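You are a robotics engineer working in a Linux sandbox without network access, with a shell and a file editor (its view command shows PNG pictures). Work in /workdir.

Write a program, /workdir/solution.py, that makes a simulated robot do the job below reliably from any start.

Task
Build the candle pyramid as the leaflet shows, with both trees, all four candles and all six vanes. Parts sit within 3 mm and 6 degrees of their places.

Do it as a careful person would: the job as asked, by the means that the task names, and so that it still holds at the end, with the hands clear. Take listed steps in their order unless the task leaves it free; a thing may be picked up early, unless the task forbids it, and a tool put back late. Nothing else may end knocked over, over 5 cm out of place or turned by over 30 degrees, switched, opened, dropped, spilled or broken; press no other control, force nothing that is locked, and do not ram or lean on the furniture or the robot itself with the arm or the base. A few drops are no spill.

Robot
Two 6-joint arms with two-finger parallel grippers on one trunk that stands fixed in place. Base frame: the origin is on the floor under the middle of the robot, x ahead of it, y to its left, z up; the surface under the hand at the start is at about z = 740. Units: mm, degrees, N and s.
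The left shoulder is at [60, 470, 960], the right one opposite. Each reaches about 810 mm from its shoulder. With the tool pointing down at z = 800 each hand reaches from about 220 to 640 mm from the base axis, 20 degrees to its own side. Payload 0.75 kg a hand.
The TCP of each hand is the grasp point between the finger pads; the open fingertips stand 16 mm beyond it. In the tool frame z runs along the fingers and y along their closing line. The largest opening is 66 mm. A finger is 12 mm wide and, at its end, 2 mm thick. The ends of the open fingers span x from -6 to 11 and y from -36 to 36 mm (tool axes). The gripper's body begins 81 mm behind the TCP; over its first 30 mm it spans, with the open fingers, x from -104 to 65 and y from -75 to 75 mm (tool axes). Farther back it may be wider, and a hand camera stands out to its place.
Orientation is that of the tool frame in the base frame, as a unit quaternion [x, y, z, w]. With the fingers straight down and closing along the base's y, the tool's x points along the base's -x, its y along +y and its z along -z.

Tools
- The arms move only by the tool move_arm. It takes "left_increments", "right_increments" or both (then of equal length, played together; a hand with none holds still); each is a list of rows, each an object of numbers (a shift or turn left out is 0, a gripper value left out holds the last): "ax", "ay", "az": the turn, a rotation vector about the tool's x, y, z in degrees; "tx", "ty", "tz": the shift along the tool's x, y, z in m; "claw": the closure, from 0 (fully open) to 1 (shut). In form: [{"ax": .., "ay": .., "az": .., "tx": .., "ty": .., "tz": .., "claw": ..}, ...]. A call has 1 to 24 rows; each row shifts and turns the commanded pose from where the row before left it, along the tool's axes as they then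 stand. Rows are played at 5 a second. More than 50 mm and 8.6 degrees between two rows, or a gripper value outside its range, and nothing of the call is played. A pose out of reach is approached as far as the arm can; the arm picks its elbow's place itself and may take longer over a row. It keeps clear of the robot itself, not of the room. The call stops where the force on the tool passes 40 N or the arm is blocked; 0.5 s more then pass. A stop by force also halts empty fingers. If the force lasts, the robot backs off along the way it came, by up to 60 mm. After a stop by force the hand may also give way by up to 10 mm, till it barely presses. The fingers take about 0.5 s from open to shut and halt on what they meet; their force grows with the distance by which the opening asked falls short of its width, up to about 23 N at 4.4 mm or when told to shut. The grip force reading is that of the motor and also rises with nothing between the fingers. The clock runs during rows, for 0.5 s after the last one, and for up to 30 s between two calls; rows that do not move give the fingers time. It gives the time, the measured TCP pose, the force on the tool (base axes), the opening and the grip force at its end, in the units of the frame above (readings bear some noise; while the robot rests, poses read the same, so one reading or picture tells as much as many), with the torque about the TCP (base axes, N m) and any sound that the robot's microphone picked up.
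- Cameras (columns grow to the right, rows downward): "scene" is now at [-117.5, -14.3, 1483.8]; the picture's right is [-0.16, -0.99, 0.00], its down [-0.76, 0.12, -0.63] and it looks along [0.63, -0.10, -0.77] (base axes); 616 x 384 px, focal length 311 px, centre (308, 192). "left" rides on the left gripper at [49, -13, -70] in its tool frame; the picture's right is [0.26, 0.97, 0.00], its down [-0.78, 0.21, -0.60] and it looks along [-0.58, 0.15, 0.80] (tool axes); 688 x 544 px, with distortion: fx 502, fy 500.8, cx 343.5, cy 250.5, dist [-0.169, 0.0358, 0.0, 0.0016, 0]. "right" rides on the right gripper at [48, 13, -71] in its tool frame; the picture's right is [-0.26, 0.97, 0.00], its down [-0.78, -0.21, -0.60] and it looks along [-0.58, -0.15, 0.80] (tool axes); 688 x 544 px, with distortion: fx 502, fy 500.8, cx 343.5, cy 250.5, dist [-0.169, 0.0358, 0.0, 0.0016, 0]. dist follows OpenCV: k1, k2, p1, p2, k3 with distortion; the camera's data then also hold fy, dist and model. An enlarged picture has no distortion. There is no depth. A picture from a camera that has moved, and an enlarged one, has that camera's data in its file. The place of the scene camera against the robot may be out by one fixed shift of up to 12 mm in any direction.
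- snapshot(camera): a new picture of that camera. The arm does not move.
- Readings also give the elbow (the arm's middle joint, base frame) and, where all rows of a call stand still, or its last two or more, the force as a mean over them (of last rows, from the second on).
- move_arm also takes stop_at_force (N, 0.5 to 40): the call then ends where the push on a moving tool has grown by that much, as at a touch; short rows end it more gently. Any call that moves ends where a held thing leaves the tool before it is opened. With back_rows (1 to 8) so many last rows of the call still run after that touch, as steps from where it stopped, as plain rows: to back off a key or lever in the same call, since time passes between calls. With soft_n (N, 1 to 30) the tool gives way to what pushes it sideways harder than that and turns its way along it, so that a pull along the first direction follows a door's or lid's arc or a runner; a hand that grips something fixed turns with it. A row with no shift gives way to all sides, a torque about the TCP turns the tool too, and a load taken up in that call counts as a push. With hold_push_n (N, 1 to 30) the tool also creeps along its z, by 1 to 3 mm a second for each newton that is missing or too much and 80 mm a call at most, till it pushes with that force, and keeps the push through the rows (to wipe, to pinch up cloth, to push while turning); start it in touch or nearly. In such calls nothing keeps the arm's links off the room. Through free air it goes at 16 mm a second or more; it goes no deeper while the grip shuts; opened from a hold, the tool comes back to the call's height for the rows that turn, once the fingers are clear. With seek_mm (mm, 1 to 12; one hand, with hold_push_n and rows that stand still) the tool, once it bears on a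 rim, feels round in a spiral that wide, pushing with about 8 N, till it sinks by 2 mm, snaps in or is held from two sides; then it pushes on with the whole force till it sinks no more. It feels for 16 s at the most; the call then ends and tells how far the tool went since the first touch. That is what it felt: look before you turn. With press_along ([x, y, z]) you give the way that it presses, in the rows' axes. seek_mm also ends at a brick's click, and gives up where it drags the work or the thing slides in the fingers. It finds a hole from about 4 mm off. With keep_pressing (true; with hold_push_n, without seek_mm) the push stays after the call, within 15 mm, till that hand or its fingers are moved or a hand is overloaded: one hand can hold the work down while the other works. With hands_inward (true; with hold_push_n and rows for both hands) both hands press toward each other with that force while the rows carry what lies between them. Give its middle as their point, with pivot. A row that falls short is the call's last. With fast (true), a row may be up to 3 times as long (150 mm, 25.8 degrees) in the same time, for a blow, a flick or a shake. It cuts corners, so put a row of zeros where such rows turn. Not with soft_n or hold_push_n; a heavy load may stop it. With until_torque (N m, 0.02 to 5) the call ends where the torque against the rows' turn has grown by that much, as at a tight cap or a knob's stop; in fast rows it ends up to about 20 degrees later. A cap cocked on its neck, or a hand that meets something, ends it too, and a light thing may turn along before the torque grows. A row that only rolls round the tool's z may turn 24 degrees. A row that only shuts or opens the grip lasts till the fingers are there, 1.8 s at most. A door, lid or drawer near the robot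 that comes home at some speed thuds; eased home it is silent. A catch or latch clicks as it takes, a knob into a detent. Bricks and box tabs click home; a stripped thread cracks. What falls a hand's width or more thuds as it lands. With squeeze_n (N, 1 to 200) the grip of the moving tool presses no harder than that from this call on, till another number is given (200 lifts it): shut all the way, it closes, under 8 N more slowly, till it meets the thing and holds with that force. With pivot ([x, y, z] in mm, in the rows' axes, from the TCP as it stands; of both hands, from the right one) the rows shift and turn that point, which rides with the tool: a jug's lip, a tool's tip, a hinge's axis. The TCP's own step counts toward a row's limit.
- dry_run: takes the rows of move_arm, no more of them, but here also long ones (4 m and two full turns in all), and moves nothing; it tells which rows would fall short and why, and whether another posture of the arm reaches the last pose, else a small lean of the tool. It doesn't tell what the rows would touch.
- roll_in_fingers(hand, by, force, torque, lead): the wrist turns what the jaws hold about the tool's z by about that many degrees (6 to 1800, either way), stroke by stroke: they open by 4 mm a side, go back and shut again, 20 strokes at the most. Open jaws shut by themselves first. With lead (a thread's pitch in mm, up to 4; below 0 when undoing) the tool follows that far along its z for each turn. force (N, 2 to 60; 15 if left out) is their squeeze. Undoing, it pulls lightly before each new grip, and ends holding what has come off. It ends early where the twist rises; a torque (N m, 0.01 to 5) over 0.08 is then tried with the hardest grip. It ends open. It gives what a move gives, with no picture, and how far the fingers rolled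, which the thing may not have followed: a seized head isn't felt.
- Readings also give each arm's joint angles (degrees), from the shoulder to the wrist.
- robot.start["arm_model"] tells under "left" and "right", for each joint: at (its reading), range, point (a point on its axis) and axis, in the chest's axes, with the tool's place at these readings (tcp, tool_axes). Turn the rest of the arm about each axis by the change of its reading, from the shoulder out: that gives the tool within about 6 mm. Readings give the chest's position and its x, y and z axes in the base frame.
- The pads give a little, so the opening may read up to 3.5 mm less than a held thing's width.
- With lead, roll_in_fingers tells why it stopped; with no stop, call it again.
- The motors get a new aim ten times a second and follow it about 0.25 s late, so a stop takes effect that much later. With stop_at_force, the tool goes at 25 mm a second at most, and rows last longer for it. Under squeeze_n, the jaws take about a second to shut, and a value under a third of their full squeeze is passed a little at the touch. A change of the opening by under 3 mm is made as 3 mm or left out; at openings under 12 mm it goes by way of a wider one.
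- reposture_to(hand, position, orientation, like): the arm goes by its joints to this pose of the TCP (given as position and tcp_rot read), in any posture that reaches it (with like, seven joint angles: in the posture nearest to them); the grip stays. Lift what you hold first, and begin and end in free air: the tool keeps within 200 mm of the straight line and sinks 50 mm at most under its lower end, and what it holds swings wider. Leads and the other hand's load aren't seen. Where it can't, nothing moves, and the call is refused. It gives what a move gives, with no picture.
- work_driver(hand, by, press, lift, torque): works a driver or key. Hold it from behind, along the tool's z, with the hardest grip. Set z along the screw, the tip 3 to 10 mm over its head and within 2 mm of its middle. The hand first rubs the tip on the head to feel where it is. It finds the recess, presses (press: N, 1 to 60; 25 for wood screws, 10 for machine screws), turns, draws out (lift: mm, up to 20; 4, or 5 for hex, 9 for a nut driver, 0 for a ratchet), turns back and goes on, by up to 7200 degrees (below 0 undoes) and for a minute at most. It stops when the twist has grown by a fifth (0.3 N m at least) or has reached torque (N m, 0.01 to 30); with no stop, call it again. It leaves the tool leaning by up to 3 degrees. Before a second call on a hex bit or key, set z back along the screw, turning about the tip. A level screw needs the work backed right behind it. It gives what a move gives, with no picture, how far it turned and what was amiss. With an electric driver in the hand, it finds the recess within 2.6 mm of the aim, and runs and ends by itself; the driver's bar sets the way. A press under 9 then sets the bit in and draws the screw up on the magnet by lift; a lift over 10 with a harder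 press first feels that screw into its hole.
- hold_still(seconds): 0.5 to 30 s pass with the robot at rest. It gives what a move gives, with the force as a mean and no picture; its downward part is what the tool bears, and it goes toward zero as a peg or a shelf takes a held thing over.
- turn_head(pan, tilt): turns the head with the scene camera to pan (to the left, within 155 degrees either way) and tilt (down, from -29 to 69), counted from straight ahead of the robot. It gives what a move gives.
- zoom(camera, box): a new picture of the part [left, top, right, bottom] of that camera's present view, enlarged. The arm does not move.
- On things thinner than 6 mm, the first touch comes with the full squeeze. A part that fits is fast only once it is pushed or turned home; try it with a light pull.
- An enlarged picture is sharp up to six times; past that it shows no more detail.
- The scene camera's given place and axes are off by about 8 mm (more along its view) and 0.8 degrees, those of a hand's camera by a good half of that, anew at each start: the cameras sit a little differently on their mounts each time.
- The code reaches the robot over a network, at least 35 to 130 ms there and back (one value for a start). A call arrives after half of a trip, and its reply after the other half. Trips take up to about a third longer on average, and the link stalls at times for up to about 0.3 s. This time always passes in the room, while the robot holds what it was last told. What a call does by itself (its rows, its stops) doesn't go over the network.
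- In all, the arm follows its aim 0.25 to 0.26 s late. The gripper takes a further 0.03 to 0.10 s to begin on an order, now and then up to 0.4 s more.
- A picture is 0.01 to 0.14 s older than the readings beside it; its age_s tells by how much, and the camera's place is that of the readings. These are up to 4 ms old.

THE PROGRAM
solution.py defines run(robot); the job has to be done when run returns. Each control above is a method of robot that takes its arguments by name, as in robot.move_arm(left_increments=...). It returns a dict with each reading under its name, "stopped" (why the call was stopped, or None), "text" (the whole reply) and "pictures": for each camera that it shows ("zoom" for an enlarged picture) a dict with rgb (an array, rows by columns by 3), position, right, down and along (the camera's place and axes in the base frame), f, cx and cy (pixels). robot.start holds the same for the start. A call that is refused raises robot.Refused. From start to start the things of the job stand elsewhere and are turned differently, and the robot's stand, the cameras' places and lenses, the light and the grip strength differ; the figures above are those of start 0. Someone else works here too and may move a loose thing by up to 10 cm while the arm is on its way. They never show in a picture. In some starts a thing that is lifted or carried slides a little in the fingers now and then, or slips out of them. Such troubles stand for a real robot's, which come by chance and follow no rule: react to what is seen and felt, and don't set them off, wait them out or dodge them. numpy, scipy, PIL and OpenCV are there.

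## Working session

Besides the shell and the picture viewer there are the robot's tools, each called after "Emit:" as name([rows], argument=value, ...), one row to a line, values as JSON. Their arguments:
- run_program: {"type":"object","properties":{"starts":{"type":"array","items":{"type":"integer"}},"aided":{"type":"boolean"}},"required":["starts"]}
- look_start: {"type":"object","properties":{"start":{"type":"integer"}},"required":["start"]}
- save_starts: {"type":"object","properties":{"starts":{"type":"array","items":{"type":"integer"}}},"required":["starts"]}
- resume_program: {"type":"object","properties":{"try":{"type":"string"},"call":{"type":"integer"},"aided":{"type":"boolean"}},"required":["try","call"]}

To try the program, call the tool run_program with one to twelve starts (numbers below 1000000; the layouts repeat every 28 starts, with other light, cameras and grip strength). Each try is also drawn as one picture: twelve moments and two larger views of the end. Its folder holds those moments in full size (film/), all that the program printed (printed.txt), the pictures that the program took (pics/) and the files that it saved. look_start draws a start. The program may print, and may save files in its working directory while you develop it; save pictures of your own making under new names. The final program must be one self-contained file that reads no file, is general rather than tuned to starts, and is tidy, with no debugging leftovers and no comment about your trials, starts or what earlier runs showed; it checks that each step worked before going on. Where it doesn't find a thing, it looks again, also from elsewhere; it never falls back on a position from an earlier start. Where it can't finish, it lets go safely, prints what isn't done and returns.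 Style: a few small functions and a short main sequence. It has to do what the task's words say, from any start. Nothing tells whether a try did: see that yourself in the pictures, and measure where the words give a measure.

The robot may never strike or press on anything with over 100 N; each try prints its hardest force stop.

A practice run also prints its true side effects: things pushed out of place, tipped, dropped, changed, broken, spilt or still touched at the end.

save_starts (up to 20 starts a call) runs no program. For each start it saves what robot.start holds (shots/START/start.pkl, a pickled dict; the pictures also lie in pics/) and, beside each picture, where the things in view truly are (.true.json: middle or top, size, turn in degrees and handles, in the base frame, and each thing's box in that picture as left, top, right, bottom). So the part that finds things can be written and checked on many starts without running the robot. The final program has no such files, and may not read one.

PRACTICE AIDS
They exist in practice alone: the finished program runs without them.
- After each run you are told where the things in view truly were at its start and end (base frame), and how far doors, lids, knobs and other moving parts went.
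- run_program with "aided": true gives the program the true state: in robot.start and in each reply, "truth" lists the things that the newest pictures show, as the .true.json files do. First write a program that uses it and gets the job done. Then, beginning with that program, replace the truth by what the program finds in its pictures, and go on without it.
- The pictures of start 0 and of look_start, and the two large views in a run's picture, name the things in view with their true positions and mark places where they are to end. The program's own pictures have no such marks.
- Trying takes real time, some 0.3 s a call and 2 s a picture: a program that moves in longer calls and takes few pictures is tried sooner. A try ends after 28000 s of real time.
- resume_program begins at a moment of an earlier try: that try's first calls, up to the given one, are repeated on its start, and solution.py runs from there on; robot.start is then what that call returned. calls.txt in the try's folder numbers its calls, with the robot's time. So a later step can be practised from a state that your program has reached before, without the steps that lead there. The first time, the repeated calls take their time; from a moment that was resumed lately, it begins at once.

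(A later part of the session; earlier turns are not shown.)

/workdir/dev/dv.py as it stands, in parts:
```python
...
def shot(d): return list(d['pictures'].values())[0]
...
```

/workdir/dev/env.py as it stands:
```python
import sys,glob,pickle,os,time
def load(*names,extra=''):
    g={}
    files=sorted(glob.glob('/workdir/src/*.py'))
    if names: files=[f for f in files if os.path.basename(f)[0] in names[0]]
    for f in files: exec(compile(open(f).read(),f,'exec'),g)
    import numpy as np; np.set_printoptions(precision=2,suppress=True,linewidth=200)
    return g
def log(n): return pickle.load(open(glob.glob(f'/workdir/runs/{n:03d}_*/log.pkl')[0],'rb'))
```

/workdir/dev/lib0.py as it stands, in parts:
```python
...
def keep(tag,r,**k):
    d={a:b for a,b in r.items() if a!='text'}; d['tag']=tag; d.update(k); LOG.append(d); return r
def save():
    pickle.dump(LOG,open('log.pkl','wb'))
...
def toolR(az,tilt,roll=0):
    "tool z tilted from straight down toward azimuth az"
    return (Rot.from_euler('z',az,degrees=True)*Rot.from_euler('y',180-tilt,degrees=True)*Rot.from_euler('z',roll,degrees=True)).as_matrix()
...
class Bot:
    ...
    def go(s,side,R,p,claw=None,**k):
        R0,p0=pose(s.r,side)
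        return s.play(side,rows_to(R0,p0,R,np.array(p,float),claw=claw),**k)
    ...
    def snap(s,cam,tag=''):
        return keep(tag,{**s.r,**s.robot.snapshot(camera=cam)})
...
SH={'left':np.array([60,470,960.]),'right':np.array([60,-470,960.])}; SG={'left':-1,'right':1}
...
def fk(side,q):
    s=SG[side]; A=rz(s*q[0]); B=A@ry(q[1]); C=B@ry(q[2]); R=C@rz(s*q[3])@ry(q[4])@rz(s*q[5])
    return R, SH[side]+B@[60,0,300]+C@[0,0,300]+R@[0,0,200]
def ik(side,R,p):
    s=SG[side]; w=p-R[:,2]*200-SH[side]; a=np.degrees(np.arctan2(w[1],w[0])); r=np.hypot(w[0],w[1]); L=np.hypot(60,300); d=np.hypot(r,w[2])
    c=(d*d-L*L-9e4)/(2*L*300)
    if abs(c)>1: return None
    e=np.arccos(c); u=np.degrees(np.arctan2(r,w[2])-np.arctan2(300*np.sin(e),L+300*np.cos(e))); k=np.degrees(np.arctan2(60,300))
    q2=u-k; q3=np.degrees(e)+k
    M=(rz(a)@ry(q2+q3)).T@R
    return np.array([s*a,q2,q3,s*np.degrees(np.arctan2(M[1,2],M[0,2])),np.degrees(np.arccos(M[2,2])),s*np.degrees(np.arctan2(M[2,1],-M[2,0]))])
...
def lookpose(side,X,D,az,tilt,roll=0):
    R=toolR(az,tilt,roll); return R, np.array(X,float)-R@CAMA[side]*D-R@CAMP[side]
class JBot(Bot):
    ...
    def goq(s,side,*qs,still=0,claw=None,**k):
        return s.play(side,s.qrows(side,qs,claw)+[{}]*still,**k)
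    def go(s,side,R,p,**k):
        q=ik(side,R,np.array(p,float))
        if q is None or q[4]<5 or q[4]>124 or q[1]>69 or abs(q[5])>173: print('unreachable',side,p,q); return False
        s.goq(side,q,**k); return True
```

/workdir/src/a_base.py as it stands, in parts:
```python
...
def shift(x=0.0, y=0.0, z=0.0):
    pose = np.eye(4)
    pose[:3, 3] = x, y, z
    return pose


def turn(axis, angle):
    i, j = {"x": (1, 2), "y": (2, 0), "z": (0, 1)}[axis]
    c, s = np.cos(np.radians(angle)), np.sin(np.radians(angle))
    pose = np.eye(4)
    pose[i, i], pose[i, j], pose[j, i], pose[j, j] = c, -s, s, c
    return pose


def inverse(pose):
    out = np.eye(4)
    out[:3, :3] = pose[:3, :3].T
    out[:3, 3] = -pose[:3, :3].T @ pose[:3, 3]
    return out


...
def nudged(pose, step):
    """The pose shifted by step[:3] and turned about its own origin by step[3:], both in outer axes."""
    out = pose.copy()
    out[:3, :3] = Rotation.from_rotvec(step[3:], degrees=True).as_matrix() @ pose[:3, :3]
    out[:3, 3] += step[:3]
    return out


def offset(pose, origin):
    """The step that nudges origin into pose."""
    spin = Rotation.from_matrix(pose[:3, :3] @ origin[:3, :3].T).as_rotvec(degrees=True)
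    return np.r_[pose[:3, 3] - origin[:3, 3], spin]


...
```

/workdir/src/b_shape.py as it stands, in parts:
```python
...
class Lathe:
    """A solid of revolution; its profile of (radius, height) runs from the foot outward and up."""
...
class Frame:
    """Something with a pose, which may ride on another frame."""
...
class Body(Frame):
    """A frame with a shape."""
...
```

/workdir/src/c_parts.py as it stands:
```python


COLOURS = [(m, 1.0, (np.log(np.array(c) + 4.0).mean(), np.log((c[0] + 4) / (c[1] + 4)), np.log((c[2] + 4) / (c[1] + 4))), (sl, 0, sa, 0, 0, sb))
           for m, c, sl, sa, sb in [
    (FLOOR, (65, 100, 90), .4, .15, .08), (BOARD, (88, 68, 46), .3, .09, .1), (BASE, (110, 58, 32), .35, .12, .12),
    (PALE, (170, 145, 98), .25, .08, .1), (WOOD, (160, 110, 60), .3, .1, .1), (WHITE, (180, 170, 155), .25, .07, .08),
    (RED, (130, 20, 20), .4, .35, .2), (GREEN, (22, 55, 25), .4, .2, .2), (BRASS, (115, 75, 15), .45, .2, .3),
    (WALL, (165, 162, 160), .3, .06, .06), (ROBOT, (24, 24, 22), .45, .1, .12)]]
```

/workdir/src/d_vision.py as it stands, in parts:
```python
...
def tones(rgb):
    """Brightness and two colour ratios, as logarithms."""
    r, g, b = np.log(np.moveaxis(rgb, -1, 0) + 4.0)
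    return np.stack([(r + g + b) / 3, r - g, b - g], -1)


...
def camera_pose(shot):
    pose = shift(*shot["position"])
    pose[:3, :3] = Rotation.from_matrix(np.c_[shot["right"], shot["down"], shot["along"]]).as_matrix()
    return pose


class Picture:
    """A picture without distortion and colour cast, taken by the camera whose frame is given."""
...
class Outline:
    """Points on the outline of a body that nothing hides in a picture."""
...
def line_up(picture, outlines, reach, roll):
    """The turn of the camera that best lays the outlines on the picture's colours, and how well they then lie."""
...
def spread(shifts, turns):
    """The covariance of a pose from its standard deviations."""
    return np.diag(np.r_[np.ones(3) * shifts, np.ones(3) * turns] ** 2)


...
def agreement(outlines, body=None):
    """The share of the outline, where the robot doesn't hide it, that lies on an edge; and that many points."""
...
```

View /workdir/pics/a.png

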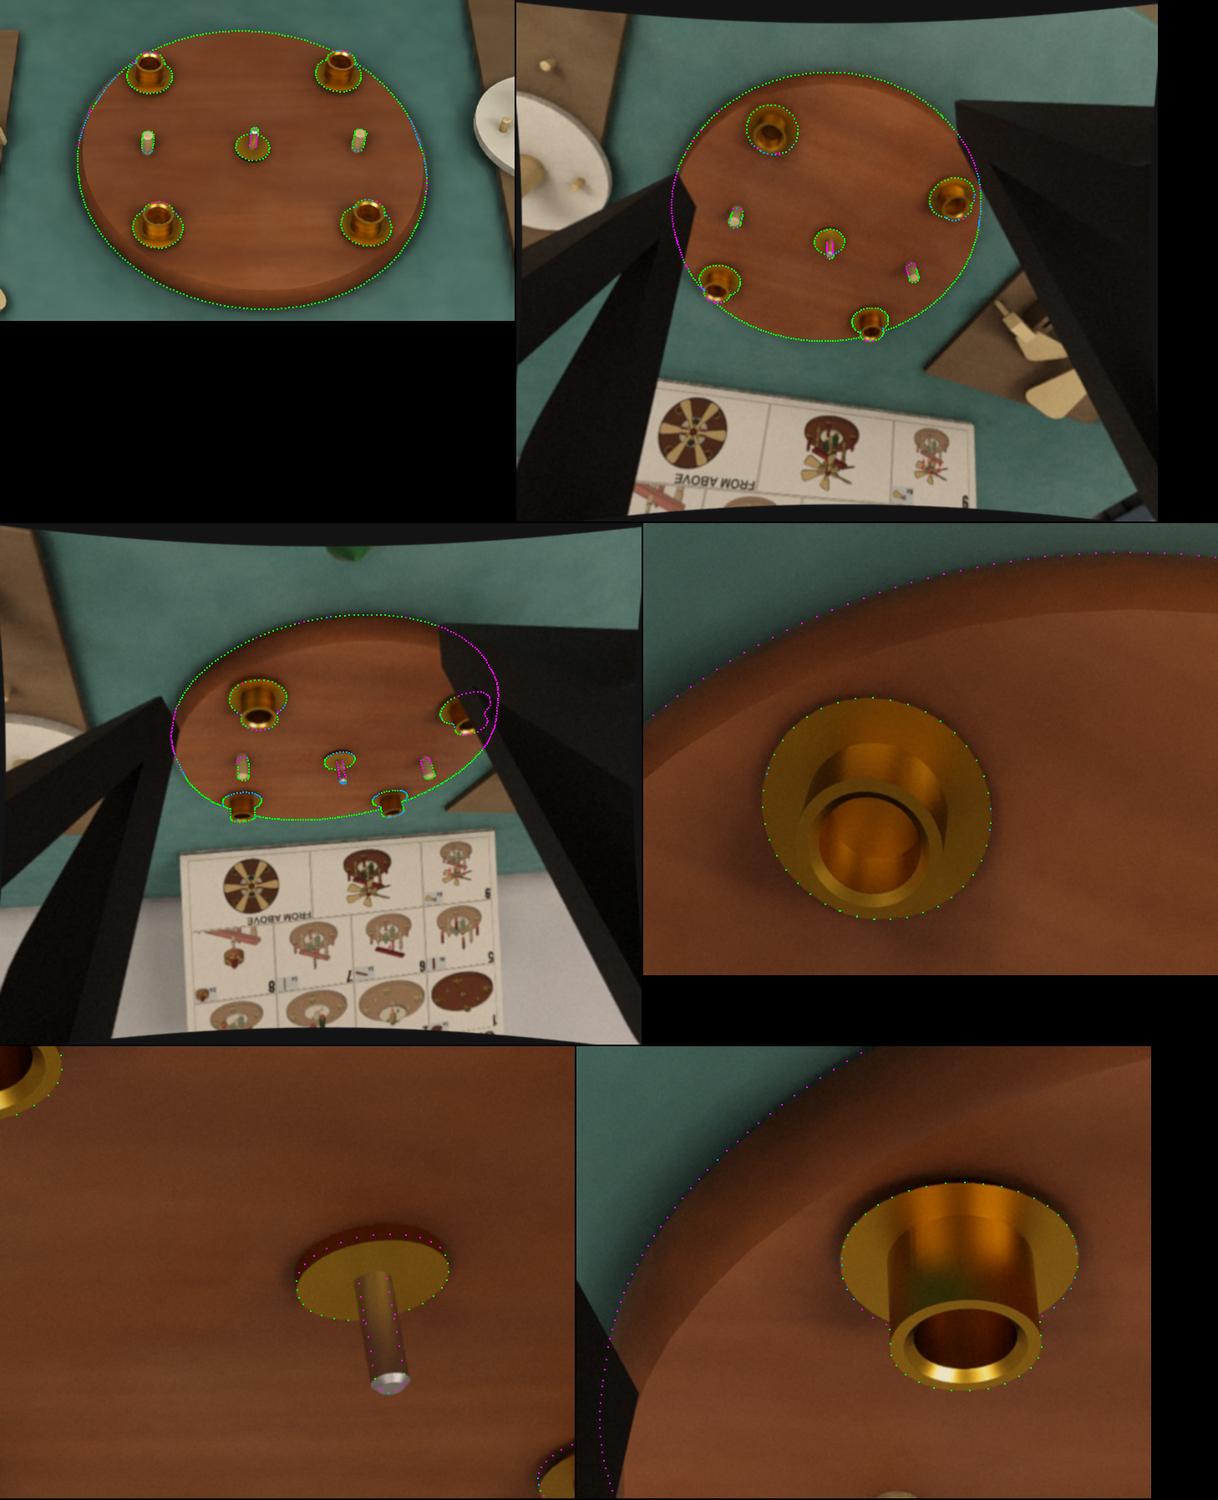

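```bash
cd /workdir; cat >> dev/lib0.py <<'E'
def survey(b):
    b.go('left',toolR(0,0),[280,540,1100]); b.go('right',toolR(0,0),[280,-560,1100])
    b.r=b.robot.turn_head(pan=0,tilt=50)
    p=b.snap('scene','full')['pictures']['scene']; f=p['f']
    w=616*f/1380; h=384*f/1380
    for row,vs in enumerate((-0.30,-0.035,0.23)):
        n=(4,4,4)[row]
        for k in range(n):
            u=308+(k-n/2)*(w-2)+0.03*f; v=192+vs*f
            box=[int(round(t)) for t in (max(u,0),v,min(u+w,616),v+h)]
            keep('tile',{**b.r,**b.robot.zoom(camera='scene',box=box)})
E
cat dev/lib0.py - > solution.py <<'E'
def run(robot):
    b=JBot(robot); keep('start',robot.start)
    B=[t for t in robot.start['truth'] if t['name']=='pyramid base'][0]['centre']
    survey(b)
    rng=np.random.default_rng(1)
    for side in ('right','left'):
        n=0; park=b.q[side].copy()
        az0=np.degrees(np.arctan2(B[1]-SH[side][1],B[0]-60))
        while n<22:
            R,p=lookpose(side,B,rng.uniform(280,420),az0+rng.uniform(-70,70),rng.uniform(-35,25),rng.choice([0,0,0,60,-60,100,-100])+rng.uniform(-20,20))
            if rng.random()<0.3: R,p=lookpose(side,B,rng.uniform(280,380),az0+rng.uniform(-30,30),rng.uniform(20,60),rng.choice([160,-160]))
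            q=ik(side,R,p)
            if q is None or p[2]<910 or p[0]>600 or p[0]<200 or q[4]<12 or q[4]>120 or abs(q[3])>120 or abs(q[5])>168 or q[2]<20 or q[2]>150: continue
            if min(fk(side,b.q[side]+(q-b.q[side])*t)[1][2] for t in np.linspace(0,1,20))<895 or max(fk(side,b.q[side]+(q-b.q[side])*t)[1][0] for t in np.linspace(0,1,20))>620: continue
            n+=1
            d=np.array([1.5,1.5,1.5,4,4,4])*rng.choice([-1,1],6)
            for sg in ((1,-1) if n<=10 else (1,)):
                b.goq(side,q-sg*d,q-sg*d,q-sg*d/2,q,still=2)
                keep('cal',{**b.r,**robot.snapshot(camera=side)},side=side,qc=q,dirn=np.sign(sg*d))
        R,p=b.cmd[side]; b.go(side,R,p+[0,0,max(0,1000-p[2])])
        b.goq(side,park)
    save()
E
```

```text
(no output)
```

Emit:
run_program(starts=[0,7,18], aided=true)

```text
start 0: the program ran to its end; ended at 323 s after 173 calls; force stops 0; side effects: none; picture: runs/008_start0/film.png
truly, at the start (base frame, mm): pyramid base middle [495.0, -122.0, 760.0], turned -89.0 degrees; slim candle middle [375.0, -328.0, 783.0], turned -93.0 degrees; slim candle middle [371.0, -394.0, 783.0], turned -93.0 degrees; slim candle middle [368.0, -460.0, 783.0], turned -93.0 degrees; slim candle middle [364.0, -526.0, 783.0], turned -93.0 degrees; turntable middle [520.0, -340.0, 771.0], turned 6.0 degrees; little fir tree middle [303.0, -178.0, 772.0], turned 135.0 degrees; little fir tree middle [293.0, -443.0, 772.0], turned -58.0 degrees; turned post middle [538.0, -462.0, 806.0], turned -93.0 degrees; turned post middle [536.0, -510.0, 806.0], turned -93.0 degrees; cross beam middle [669.0, -483.0, 759.0], turned 57.0 degrees; centre shaft middle [533.0, -558.0, 810.0], turned -93.0 degrees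; fan hub middle [443.0, -556.0, 773.0], turned 35.0 degrees; fan vane middle [429.0, 410.0, 752.0], turned 110.0 degrees; fan vane middle [340.0, 248.0, 753.0], turned 1.0 degrees; fan vane middle [403.0, 95.0, 756.0], turned -151.0 degrees
truly, at the end (base frame, mm): pyramid base middle [495.0, -122.0, 760.0], turned -89.0 degrees; slim candle middle [375.0, -328.0, 783.0], turned -93.0 degrees; slim candle middle [371.0, -394.0, 783.0], turned -93.0 degrees; slim candle middle [368.0, -460.0, 783.0], turned -93.0 degrees; slim candle middle [364.0, -526.0, 783.0], turned -93.0 degrees; turntable middle [520.0, -340.0, 771.0], turned 6.0 degrees; little fir tree middle [303.0, -178.0, 772.0], turned 135.0 degrees; little fir tree middle [293.0, -443.0, 772.0], turned -58.0 degrees; turned post middle [538.0, -462.0, 806.0], turned -93.0 degrees; turned post middle [536.0, -510.0, 806.0], turned -93.0 degrees; cross beam middle [669.0, -483.0, 759.0], turned 57.0 degrees; centre shaft middle [533.0, -558.0, 810.0], turned -93.0 degrees; fan hub middle [443.0, -556.0, 773.0], turned 35.0 degrees; fan vane middle [429.0, 410.0, 752.0], turned 110.0 degrees; fan vane middle [340.0, 248.0, 753.0], turned 1.0 degrees; fan vane middle [403.0, 95.0, 756.0], turned -151.0 degrees
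unreachable right [ 382.52   -9.09 1000.  ] None

start 7: the program ran to its end; ended at 322 s after 175 calls; force stops 0; side effects: none; picture: runs/008_start7/film.png
truly, at the start (base frame, mm): pyramid base middle [477.0, 79.0, 760.0], turned -179.0 degrees; slim candle middle [348.0, -155.0, 783.0], turned -90.0 degrees; slim candle middle [348.0, -221.0, 783.0], turned -90.0 degrees; slim candle middle [348.0, -287.0, 783.0], turned -90.0 degrees; slim candle middle [348.0, -353.0, 783.0], turned -90.0 degrees; turntable middle [513.0, -187.0, 771.0], turned -90.0 degrees; little fir tree middle [420.0, -270.0, 780.0], turned -5.0 degrees; little fir tree middle [304.0, -277.0, 772.0], turned -10.0 degrees; turned post middle [518.0, -280.0, 806.0], turned -90.0 degrees; turned post middle [518.0, -328.0, 806.0], turned -90.0 degrees; cross beam middle [611.0, -354.0, 759.0], turned 67.0 degrees; centre shaft middle [518.0, -376.0, 810.0], turned -90.0 degrees; fan hub middle [525.0, -496.0, 765.0], turned -163.0 degrees; fan vane middle [301.0, 69.0, 752.0], turned -102.0 degrees; fan vane middle [389.0, 466.0, 752.0], turned 83.0 degrees; fan vane middle [560.0, 452.0, 768.0], turned 0.0 degrees
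truly, at the end (base frame, mm): pyramid base middle [477.0, 79.0, 760.0], turned -179.0 degrees; slim candle middle [348.0, -155.0, 783.0], turned -90.0 degrees; slim candle middle [348.0, -221.0, 783.0], turned -90.0 degrees; slim candle middle [348.0, -287.0, 783.0], turned -90.0 degrees; slim candle middle [348.0, -353.0, 783.0], turned -90.0 degrees; turntable middle [513.0, -187.0, 771.0], turned -90.0 degrees; little fir tree middle [420.0, -270.0, 780.0], turned -5.0 degrees; little fir tree middle [304.0, -277.0, 772.0], turned -10.0 degrees; turned post middle [518.0, -280.0, 806.0], turned -90.0 degrees; turned post middle [518.0, -328.0, 806.0], turned -90.0 degrees; cross beam middle [611.0, -354.0, 759.0], turned 67.0 degrees; centre shaft middle [518.0, -376.0, 810.0], turned -90.0 degrees; fan hub middle [525.0, -496.0, 765.0], turned -163.0 degrees; fan vane middle [301.0, 69.0, 752.0], turned -102.0 degrees; fan vane middle [630.0, 555.0, 752.0], turned -50.0 degrees; fan vane middle [389.0, 466.0, 752.0], turned 83.0 degrees

start 18: the program ran to its end; ended at 328 s after 174 calls; force stops 0; side effects: none; picture: runs/008_start18/film.png
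truly, at the start (base frame, mm): pyramid base middle [518.0, -100.0, 760.0], turned -90.0 degrees; slim candle middle [424.0, -312.0, 783.0], turned -83.0 degrees; slim candle middle [432.0, -377.0, 783.0], turned -83.0 degrees; slim candle middle [440.0, -443.0, 783.0], turned -83.0 degrees; slim candle middle [448.0, -508.0, 783.0], turned -83.0 degrees; turntable middle [592.0, -324.0, 771.0], turned -83.0 degrees; little fir tree middle [466.0, -337.0, 780.0], turned -65.0 degrees; little fir tree middle [347.0, -264.0, 772.0], turned 44.0 degrees; turned post middle [608.0, -415.0, 806.0], turned -83.0 degrees; turned post middle [614.0, -463.0, 806.0], turned -83.0 degrees; cross beam middle [765.0, -438.0, 751.0], turned 74.0 degrees; centre shaft middle [619.0, -511.0, 810.0], turned -83.0 degrees; fan hub middle [544.0, -498.0, 773.0], turned 167.0 degrees; fan vane middle [496.0, 333.0, 768.0], turned -8.0 degrees; fan vane middle [484.0, 249.0, 768.0], turned -8.0 degrees; fan vane middle [453.0, 152.0, 757.0], turned 100.0 degrees
truly, at the end (base frame, mm): pyramid base middle [518.0, -100.0, 760.0], turned -90.0 degrees; slim candle middle [424.0, -312.0, 783.0], turned -83.0 degrees; slim candle middle [432.0, -377.0, 783.0], turned -83.0 degrees; slim candle middle [440.0, -443.0, 783.0], turned -83.0 degrees; slim candle middle [448.0, -508.0, 783.0], turned -83.0 degrees; turntable middle [592.0, -324.0, 771.0], turned -83.0 degrees; little fir tree middle [466.0, -337.0, 780.0], turned -65.0 degrees; little fir tree middle [347.0, -264.0, 772.0], turned 44.0 degrees; turned post middle [608.0, -415.0, 806.0], turned -83.0 degrees; turned post middle [614.0, -463.0, 806.0], turned -83.0 degrees; cross beam middle [765.0, -438.0, 751.0], turned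 74.0 degrees; centre shaft middle [619.0, -511.0, 810.0], turned -83.0 degrees; fan hub middle [544.0, -498.0, 773.0], turned 167.0 degrees; fan vane middle [496.0, 333.0, 768.0], turned -8.0 degrees; fan vane middle [484.0, 249.0, 768.0], turned -8.0 degrees; fan vane middle [453.0, 152.0, 757.0], turned 100.0 degrees
```

```bash
cd /workdir; cat >> src/c_parts.py <<'E'

CUPS = [(70.7 * a, 70.7 * b) for a in (1, -1) for b in (1, -1)]
DOWELS = [(75.0, 0.0), (-75.0, 0.0)]
SHAPES = {
    "base": [Lathe(BASE, [(0, 0), (124.7, 0), (125, 6.5), (119.5, 20), (0, 20)]),
             Lathe(BRASS, [(0, 20), (11.9, 20), (11.9, 22), (0, 22)]),
             Lathe(WALL, [(0, 20), (3, 20), (3, 39.2), (2.2, 40), (0, 40)]),
             *(Lathe(PALE, [(0, 20), (4, 20), (4, 35), (3, 36), (0, 36)], at) for at in DOWELS),
             *(Lathe(BRASS, [(0, 20), (16.8, 20), (16.8, 21.6), (10.5, 21.6), (10.5, 35.5), (9, 35.5), (7.5, 34),
                             (7.5, 22), (0, 22)], at) for at in CUPS)],
}
E
cat > src/e_kin.py <<'E'


# ---------------------------------------------------------------- arm geometry

SIDES = {"left": -1, "right": 1}
SHOULDERS = {"left": np.array([60.0, 470.0, 960.0]), "right": np.array([60.0, -470.0, 960.0])}
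UPPER_ARM, CRANK, FOREARM, HAND = np.hypot(60, 300), np.degrees(np.arctan2(60, 300)), 300.0, 200.0
LOWEST_JOINTS = np.array([-170.0, -100, 17, -170, 9, -170])
HIGHEST_JOINTS = np.array([170.0, 67, 165, 170, 122, 170])


def links(side, q):
    """The pose after each joint of an arm, and last that of the tool."""
    s = SIDES[side]
    steps = [shift(*SHOULDERS[side]) @ turn("z", s * q[0]), turn("y", q[1]), shift(60, 0, 300) @ turn("y", q[2]),
             shift(z=FOREARM) @ turn("z", s * q[3]), turn("y", q[4]), turn("z", s * q[5]), shift(z=HAND)]
    return list(itertools.accumulate(steps, np.matmul))


def tool_pose(side, q):
    return links(side, q)[-1]


def joint_axes(side, q):
    """The pose of each joint's link and the direction of its axis."""
    poses = links(side, q)[:6]
    return poses, np.array([p[:3, 1] if k in (1, 2, 4) else SIDES[side] * p[:3, 2] for k, p in enumerate(poses)])


def jacobian(side, q, point):
    """The nudge of a frame at a point of the hand for one degree of each joint."""
    poses, axes = joint_axes(side, q)
    return np.c_[np.radians(np.cross(axes, [point - p[:3, 3] for p in poses])), axes].T


def joints_for(side, poses):
    """Joint angles for tool poses, with the elbow up and the wrist bent forward; not a number if too far."""
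    s, axes = SIDES[side], poses[..., :3, :3]
    x, y, z = np.moveaxis(poses[..., :3, 3] - HAND * axes[..., 2] - SHOULDERS[side], -1, 0)
    waist, out = np.arctan2(y, x), np.hypot(x, y)
    with np.errstate(invalid="ignore"):
        elbow = np.arccos((out ** 2 + z ** 2 - UPPER_ARM ** 2 - FOREARM ** 2) / (2 * UPPER_ARM * FOREARM))
    lean = np.arctan2(out, z) - np.arctan2(FOREARM * np.sin(elbow), UPPER_ARM + FOREARM * np.cos(elbow))
    cw, sw, cf, sf = np.cos(waist), np.sin(waist), np.cos(lean + elbow), np.sin(lean + elbow)
    forearm = np.moveaxis(np.array([[cw * cf, sw * cf, -sf], [-sw, cw, 0 * cw], [cw * sf, sw * sf, cf]]), (0, 1), (-2, -1))
    wrist = forearm @ axes
    q = np.stack([s * waist, lean, elbow, s * np.arctan2(wrist[..., 1, 2], wrist[..., 0, 2]),
                  np.arccos(np.clip(wrist[..., 2, 2], -1, 1)), s * np.arctan2(wrist[..., 2, 1], -wrist[..., 2, 0])], -1)
    return np.degrees(q) + [0, -CRANK, CRANK, 0, 0, 0]


def read_pose(reply, side):
    pose = shift(*reply[side + "_position"])
    pose[:3, :3] = Rotation.from_quat(reply[side + "_tcp_rot"]).as_matrix()
    return pose
E
cat >> dev/dv.py <<'E'
def logf(path): return pickle.load(open(f'/workdir/runs/{path}/log.pkl','rb'))
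def table_gain(rgbs):
    px=np.vstack([r[::4,::4].reshape(-1,3) for r in rgbs]).astype(float); t=tones(px)
    m=(t[:,1]<-0.15)&(t[:,1]>-0.75)&(t[:,2]<0.12)&(t[:,2]>-0.35)&(t[:,0]>3.9)
    return np.array([68,104,95])/np.median(px[m],0)
def qread(d,side): return np.delete(np.array(d[side+'_joint angles']),2)
E
cat > dev/cal1.py <<'E'
import os; os.environ['MODS']='abcde'
from dv import *
out={}
for run in ('008_start0','008_start7','008_start18'):
    L=logf(run); t=[t for t in L[0]['truth'] if t['name']=='pyramid base'][0]
    B=Body('base',SHAPES['base'],shift(*t['centre'][:2],740)@turn('z',t['yaw']))
    for side in SIDES:
        D=[d for d in L if d['tag']=='cal' and d['side']==side]
        g=table_gain([shot(d)['rgb'] for d in D]); print(run,side,g)
        for d in D:
            cam=Frame(camera_pose(shot(d))); home=cam.pose; p=Picture(shot(d),cam,g)
            st,sc=line_up(p,[Outline(p,B,[B])],70,6); cam.pose=nudged(home,st)
            o,c=fit([p],[B],[B],{cam:spread(10,3)},(12,8,4,2,2),{cam:home})
            T=read_pose(d,side); q=qread(d,side); mount=inverse(T)@home
            Tt=cam.pose@inverse(mount); dq=joints_for(side,Tt)-joints_for(side,T)
            out.setdefault((run,side),[]).append(dict(q=joints_for(side,T),qr=q,T=T,cam=cam.pose,mount=mount,cov=c[cam],qc=d['qc'],dirn=d['dirn'],ag=agreement(o)))
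            if run=='008_start0': print(q.round(0),'%.2f'%agreement(o)[0],offset(Tt,T).round(1),dq.round(1),'| lag',((d['qc']-joints_for(side,T))*d['dirn']).round(1))
pickle.dump(out,open('cal1.pkl','wb'))
E
cd dev; time python3 cal1.py
```

```text
008_start0 left [0.84 0.91 0.89]
[ 53.  41.  42.  -4.  96. -28.] 0.76 [ 2.2 -2.5  5.3  2.2 -3.  -0.6] [ 1.3  1.4 -3.4 -3.8  2.  -0. ] | lag [ 0.1  0.7  0.9 -0.2  0.8  0.2]
[ 52.  40.  41.  -3.  97. -29.] 0.81 [ 2.1 -2.1  5.3  2.2 -2.9 -0.4] [ 1.3  1.5 -3.4 -3.8  2.   0. ] | lag [0.3 0.1 0.3 0.7 0.1 0.2]
[  61.   32.   65.  -26.   35. -166.] 0.75 [-9.3 -1.8  2.4  2.1 -2.5 -1.3] [ 1.4 -0.6  0.8 -3.5  0.7  0.4] | lag [-0.1  1.1  0.7  0.1  0.4 -0.4]
[  61.   31.   64.  -26.   36. -166.] 0.80 [-9.4 -1.3  2.   2.1 -2.6 -1.2] [ 1.4 -0.8  1.1 -3.6  0.4  0.5] | lag [ 0.   0.1  0.7  0.9  0.7 -0.2]
[ 38.  44.  68.  67.  32. 119.] 0.46 [-15.   -2.6  -5.9   3.   -1.6  -2.8] [ 1.2 -1.   1.7 -3.5  0.2 -0.3] | lag [ 0.1  1.2  0.4 -0.2  0.6  0.2]
[ 38.  43.  69.  67.  31. 118.] 0.52 [-14.9  -2.3  -5.9   2.9  -1.6  -2.8] [ 1.1 -1.   1.7 -3.1  0.2 -0.7] | lag [0.1 0.1 0.6 0.7 0.1 0.2]
[ 37.  44.  34.   6.  96. -67.] 0.70 [ 1.7 -2.1  3.5  2.9 -2.  -0.4] [ 1.3  2.6 -5.7 -3.6  3.4  0.4] | lag [ 0.2  0.4  0.1 -0.5  0.3  0.2]
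[ 37.  46.  34.   6.  96. -67.] 0.68 [ 1.3 -2.8  3.5  3.  -2.1 -0.4] [ 1.4  2.4 -5.5 -3.7  3.3  0.5] | lag [-0.2  1.2  0.1  0.7  0.   0.3]
[  68.   37.   59.  -47.   47. -138.] 0.75 [-10.9  -4.7   5.5   1.7  -2.9  -1.2] [ 1.7 -0.2  0.3 -3.4  1.   0.3] | lag [ 0.2 -0.   0.2 -0.  -0.2  0.3]
[  68.   38.   58.  -47.   47. -138.] 0.74 [-11.5  -4.4   5.    1.7  -3.   -1.2] [ 1.8 -0.4  0.8 -3.8  0.8  0.8] | lag [-0.1  0.9  0.5  0.3  0.4  0.5]
[ 38.  36.  62.  13.  78. -55.] 0.65 [ 2.5 -0.3  2.5  3.  -2.1 -1.6] [ 1.2  0.9 -2.5 -3.8  1.8  0.4] | lag [0.  1.3 0.4 0.5 0.4 0.2]
[ 37.  34.  63.  13.  77. -56.] 0.67 [ 2.1 -0.5  2.8  3.1 -2.1 -1.6] [ 1.2  0.8 -2.4 -3.8  1.8  0.4] | lag [ 0.2  0.4  0.9 -0.5  0.4  0.4]
[ 53.  32.  61.   3.  83. -12.] 0.74 [ 3.7 -0.8  4.6  2.5 -3.  -1.2] [ 1.2  0.9 -2.4 -3.9  1.7  0.1] | lag [-0.   0.9  0.8  0.6  0.6  0.5]
[ 52.  30.  60.   3.  84. -13.] 0.70 [ 3.1 -0.8  4.2  2.4 -3.1 -1.1] [ 1.3  0.8 -2.1 -3.9  1.5  0.2] | lag [ 0.2  0.3  0.3 -0.2  0.3  0.2]
[  66.   46.   45.  -39.   52. -148.] 0.71 [-11.6  -4.3   4.2   2.   -3.1  -0.8] [ 1.9 -0.3  0.7 -4.1  0.9  0.9] | lag [0.1 1.3 0.5 0.3 0.1 0.2]
[  66.   44.   46.  -39.   52. -147.] 0.77 [-11.3  -3.3   4.4   1.8  -3.   -0.8] [ 1.8 -0.6  1.3 -4.2  0.6  1.2] | lag [0.1 0.1 0.  0.2 0.4 0.5]
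[  68.   44.   60.  -57.   45. -125.] 0.72 [-13.4  -7.2   5.5   1.8  -3.1  -1.6] [ 1.9 -0.   0.2 -3.6  1.2  0.4] | lag [-0.   1.5  0.3 -0.2 -0.1 -0.4]
[  68.   42.   60.  -57.   45. -125.] 0.74 [-13.1  -7.2   5.6   1.8  -3.   -1.5] [ 1.9  0.   0.  -3.4  1.2  0.2] | lag [ 0.   0.  -0.2 -0.3  0.5  0.1]
[ 30.  38.  62.  20.  73. -79.] 0.62 [ 0.5  0.1  0.9  3.1 -1.7 -1.9] [ 1.1  0.4 -1.7 -3.7  1.3  0.3] | lag [ 0.4  1.1  0.9  0.8  0.5 -0.1]
[ 30.  37.  61.  19.  74. -79.] 0.65 [ 0.6 -0.3  1.4  3.2 -1.6 -1.7] [ 1.2  0.6 -2.  -3.7  1.6  0.4] | lag [-0.1  0.3  0.1 -0.5  0.4  0.3]
[  65.   48.   47.  -39.   48. -146.] 0.65 [-12.   -4.8   4.4   2.1  -3.1  -1. ] [ 1.9 -0.3  0.7 -4.2  1.   0.9] | lag [-0.1  0.9  0.   0.1  0.4  0.2]
[65. 44. 52. -7. 78. 25.] 0.62 [ 2.4 -1.2  6.5  1.9 -3.4 -1.4] [ 1.2  0.6 -2.  -3.9  1.7 -0.2] | lag [-0.   1.3  0.4  0.2  0.3 -0.2]
[  64.   28.   78.  -50.   28. -139.] 0.77 [-12.5  -5.4   3.2   2.1  -2.8  -1.8] [ 1.8 -0.3  0.4 -3.5  1.2  0.3] | lag [ 0.1  1.   0.6  0.2 -0.1  0.2]
[ 47.  39.  50.   6.  87. -32.] 0.71 [ 3.6 -0.6  3.9  2.6 -2.6 -1. ] [ 1.1  1.2 -3.  -3.7  1.9  0.1] | lag [0.3 0.6 0.5 0.8 0.2 0.4]
[ 38.  26.  86.  16.  54. -60.] 0.55 [-0.4  0.1  2.7  2.8 -1.9 -2.5] [ 1.1  0.  -1.1 -3.8  1.3  0.3] | lag [ 0.2  1.   0.1 -0.4  0.2 -0.1]
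[51. 48. 45. 20. 74. 29.] 0.71 [ 1.6  4.  -1.1  2.5 -3.  -1.3] [ 0.8 -0.2 -0.1 -3.9  0.5 -0.2] | lag [ 0.1  0.8 -0.3 -0.   0.1  0.3]
[  53.   40.   60.  -20.   39. -130.] 0.67 [-10.6  -6.    3.3   2.6  -2.5  -1.6] [ 1.9 -0.4  0.3 -4.2  1.   0.9] | lag [ 0.1  0.3  0.8  0.5 -0.1  0.1]
[ 48.  47.  24.  -4. 107. -49.] 0.76 [ 1.6 -2.9  5.1  2.4 -2.4  0.1] [1.3 nan nan nan nan nan] | lag [-0.3  1.   0.3  0.7  0.2  0.2]
[56. 43. 54. 15. 66. 44.] 0.62 [ 0.5  3.8 -0.3  2.5 -3.1 -1.5] [ 0.9 -0.3 -0.  -4.   0.7 -0. ] | lag [-0.   1.1 -0.   0.1  0.2  0.2]
[ 75.  31.  72. -15.  63.  54.] 0.64 [-0.3 -1.6  7.   1.5 -3.8 -1.8] [ 1.4  0.1 -0.9 -4.1  1.4  0.1] | lag [ 0.1  1.1  0.3  0.2  0.1 -0. ]
[  62.   36.   75.  -58.   24. -132.] 0.71 [-13.6  -6.    2.3   2.1  -2.7  -2. ] [ 1.8 -0.4  0.7 -3.7  1.   0.5] | lag [ 0.1  1.   0.5  0.5  0.5 -0.6]
[ 58.  33.  56. -18.  83. -44.] 0.77 [-0.3 -5.2  8.5  2.1 -3.2 -1. ] [ 1.6  1.  -2.4 -3.8  1.7 -0. ] | lag [-0.1  0.5  0.8  0.6  0.5  0.2]
008_start0 right [0.92 1.06 1.07]
[ 54.  42.  37.   4. 106.  65.] 0.84 [ 2.1 -0.8  2.6  1.1  1.9  0.6] [-1.   0.9 -2.1  2.2  1.5 -1.1] | lag [-0.1  1.8  0.7  0.7  0.5  0.1]
[ 54.  41.  38.   4. 106.  65.] 0.68 [ 2.6 -1.2  3.3  1.1  2.1  0.7] [-1.2  1.1 -2.5  2.4  1.8 -1.2] | lag [ 0.  -0.3  0.1 -0.5  0.1  0.1]
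[ 19.  20.  88.  39.  46. 138.] 0.51 [ 0.3 -9.6  4.7  1.8  1.  -0.8] [-1.7 -0.7  0.6  2.4  1.3 -1.1] | lag [ 0.2  1.2  0.4  0.5 -0.2 -0.2]
[ 19.  19.  87.  40.  46. 138.] 0.54 [-0.3 -9.7  4.3  1.8  1.  -0.7] [-1.7 -0.7  0.8  2.5  1.3 -1.2] | lag [-0.1  0.1  0.3  0.2  0.3 -0.2]
[ 37.  40.  35. -16. 116. -66.] 0.71 [-4.8  2.3  1.9  2.4  3.2  0.5] [-0.8  1.1 -2.7  3.6  2.7 -1. ] | lag [-0.1 -0.7  1.9  0.6 -0.8 -0.1]
[ 37.  41.  36. -15. 116. -66.] 0.68 [-4.7  2.2  2.1  2.4  3.3  0.3] [-0.9  1.  -2.7  3.6  2.7 -1. ] | lag [-0.   2.  -0.8 -0.2  0.7  0.3]
[  53.    2.  110.  -57.   31. -127.] 0.77 [  1.  -15.9  -5.3  -0.4   2.3  -2.8] [-1.2 -0.8  0.8  3.5  1.8 -1.7] | lag [ 0.3  0.2  0.4 -0.3  0.7  0.2]
[  53.    4.  112.  -57.   30. -127.] 0.74 [  0.7 -16.2  -4.6  -0.4   2.2  -2.9] [-1.2 -0.9  0.8  3.6  1.7 -1.7] | lag [ 0.1  0.9  0.8  0.6  0.1 -0.1]
[ 40.  36.  56.  -3.  64. 167.] 0.50 [ -5.4 -11.6   3.7   1.1   1.4  -0.3] [-1.2 -2.7  3.9  2.1 -0.8 -1. ] | lag [ 0.1  0.   0.3 -0.4 -0.3 -0. ]
[ 40.  38.  55.  -4.  64. 168.] 0.48 [ -4.6 -11.1   3.3   1.    1.5  -0.4] [-1.2 -2.4  3.5  2.1 -0.6 -1. ] | lag [0.  1.3 0.7 0.6 0.5 0.2]
[  21.   47.   36.    3.   96. -117.] 0.35 [-2.3 -1.7  6.8  2.5  3.5  0.6] [-1.4  3.6 -7.8  3.7  6.8 -0.9] | lag [ 0.1 -1.   2.   0.2 -1.5  0.4]
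[  21.   48.   37.    2.   96. -116.] 0.30 [-2.4 -1.5  7.1  2.6  3.6  0.5] [-1.3  3.3 -7.3  3.7  6.6 -0.9] | lag [ 0.2  1.8 -1.1  0.3  1.3  0.1]
[46. 36. 60.  3. 94. 30.] 0.75 [ 1.6  1.8  4.6  2.1  2.3 -0.3] [-1.2  0.7 -1.9  2.9  1.4 -1. ] | lag [ 0.2 -0.4 -0.5  0.6 -0.7  0.1]
[45. 37. 59.  4. 94. 31.] 0.76 [ 1.8  1.8  4.7  2.1  2.3 -0.3] [-1.2  0.7 -1.9  2.9  1.5 -1. ] | lag [ 0.2  1.5  1.2 -0.1  1.   0.3]
[  45.   13.   97.  -25.   30. -165.] 0.53 [  0.8 -13.6  -2.8  -0.2   2.6  -2.1] [-1.4 -0.6  0.3  3.1  2.1 -1.5] | lag [0.2 0.1 0.9 0.4 0.9 0. ]
[  45.   15.   98.  -25.   30. -165.] 0.56 [  0.9 -13.7  -2.5  -0.2   2.6  -2.2] [-1.4 -0.5  0.2  3.3  2.2 -1.7] | lag [ 0.1  1.3  0.3 -0.2 -0.3  0.3]
[  31.   26.   72.   -5.   58. -148.] 0.46 [-6.1 -7.6  0.   1.4  2.7 -0.6] [-1.3 -0.9  0.9  3.2  1.5 -1.3] | lag [ 0.1  0.1  0.   0.3 -0.2  0. ]
[  31.   27.   70.   -5.   59. -149.] 0.44 [-5.9 -7.8  0.3  1.4  2.7 -0.6] [-1.3 -0.9  0.9  3.2  1.6 -1.4] | lag [0.  1.5 1.2 0.1 1.  0.2]
[  39.   -3.  118.  -43.   26. -104.] 0.76 [ -3.2 -13.7  -4.7   0.7   2.7  -2.3] [-1.6 -0.9  0.8  5.1  1.3 -3. ] | lag [ 0.   0.9  0.9  0.5 -0.7 -0.4]
[  39.   -5.  119.  -43.   26. -105.] 0.77 [ -3.4 -13.6  -4.7   0.8   2.7  -2.3] [-1.6 -1.   0.8  5.1  1.2 -3. ] | lag [ 0.1  0.4  0.1 -0.9  0.9  1.2]
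[ 71.  -3. 126. -25.  45.  71.] 0.60 [-1.3 -5.6 -0.9 -0.   1.1 -2.1] [-0.4 -0.5  0.4  1.1  0.8  0.9] | lag [ 0.1  0.3  0.2 -0.3  0.9  0.2]
[47. 22. 77.  2. 85. 24.] 0.82 [ 0.1  2.1  4.3  2.   2.4 -0.5] [-1.2  0.3 -1.2  3.   1.2 -1. ] | lag [ 0.2 -0.1 -0.2  0.5 -0.4 -0. ]
[ 29.  18.  88.   1.  73. -54.] 0.78 [-4.4  2.1  5.2  3.2  2.5 -0.9] [-1.3 -0.4 -0.3  4.1  1.5 -1.5] | lag [ 0.2  0.1  0.9  0.2  0.6 -0. ]
[ 31.  14.  94.   1.  73. -39.] 0.80 [-3.9  2.7  5.2  3.1  2.3 -1. ] [-1.3 -0.4 -0.3  4.   1.2 -1.4] | lag [ 0.1  1.2 -0.1  0.  -0.7  0.1]
[ 31.  26.  79.  -2.  76. -61.] 0.75 [-5.7  1.1  3.9  3.1  2.5 -0.8] [-1.2 -0.6  0.2  4.1  1.  -1.4] | lag [ 0.1  0.1  1.1  0.1 -0.5  0.3]
[  47.   17.   93.  -31.   35. -153.] 0.52 [ -0.7 -14.8  -3.3  -0.    2.6  -2.2] [-1.4 -0.9  0.9  3.2  1.6 -1.4] | lag [ 0.2  0.1  0.8  0.1 -0.5  0.1]
[  50.   16.   94.  -40.   40. -141.] 0.55 [ -0.4 -14.1  -3.9  -0.3   3.   -2.3] [-1.4 -0.6  0.2  3.9  2.1 -2.2] | lag [0.2 0.1 0.1 0.  0.8 0.8]
[ 27.   7.  93.   1.  78. -52.] 0.76 [-4.5  3.1  5.3  3.3  2.4 -0.6] [-1.4 -0.2 -0.6  4.1  1.6 -1.4] | lag [ 0.1  0.2 -0.2 -0.   0.8  0.2]
[ 24.  28.  63.  18.  62. 165.] 0.43 [-3.  -8.4  3.1  1.5  1.8  0. ] [-1.5 -0.7  0.7  2.6  1.5 -1.2] | lag [ 0.1  1.6 -0.8 -0.5  1.1  0.6]
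[  31.   33.   65.    2.   58. -167.] 0.41 [-4.4 -9.2  1.3  1.4  2.5 -0.6] [-1.5 -1.   1.1  3.   1.4 -1.3] | lag [-0.1  0.1  1.2 -0.6  1.1 -0.2]
[ 57.  14. 114. -87.  37. -87.] 0.78 [  1.5 -20.7  -5.1  -0.3   1.5  -3.7] [-1.1 -0.9  1.6  2.8  1.3 -0.5] | lag [0.2 0.5 0.5 0.8 0.4 1.4]
[ 55.  54.  20.  -0. 107.  85.] 0.80 [ 3.1 -2.6  2.1  0.6  1.8  0.9] [-1.1  nan  nan  nan  nan  nan] | lag [-0.  -2.1 -4.7  0.5  2.8  0.3]
008_start7 left [0.73 0.83 0.8 ]
008_start7 right [0.83 0.91 0.88]
008_start18 left [0.64 0.75 0.75]
008_start18 right [0.69 0.77 0.74]
real	0m17.285s
user	0m17.356s
sys	0m0.928s
```

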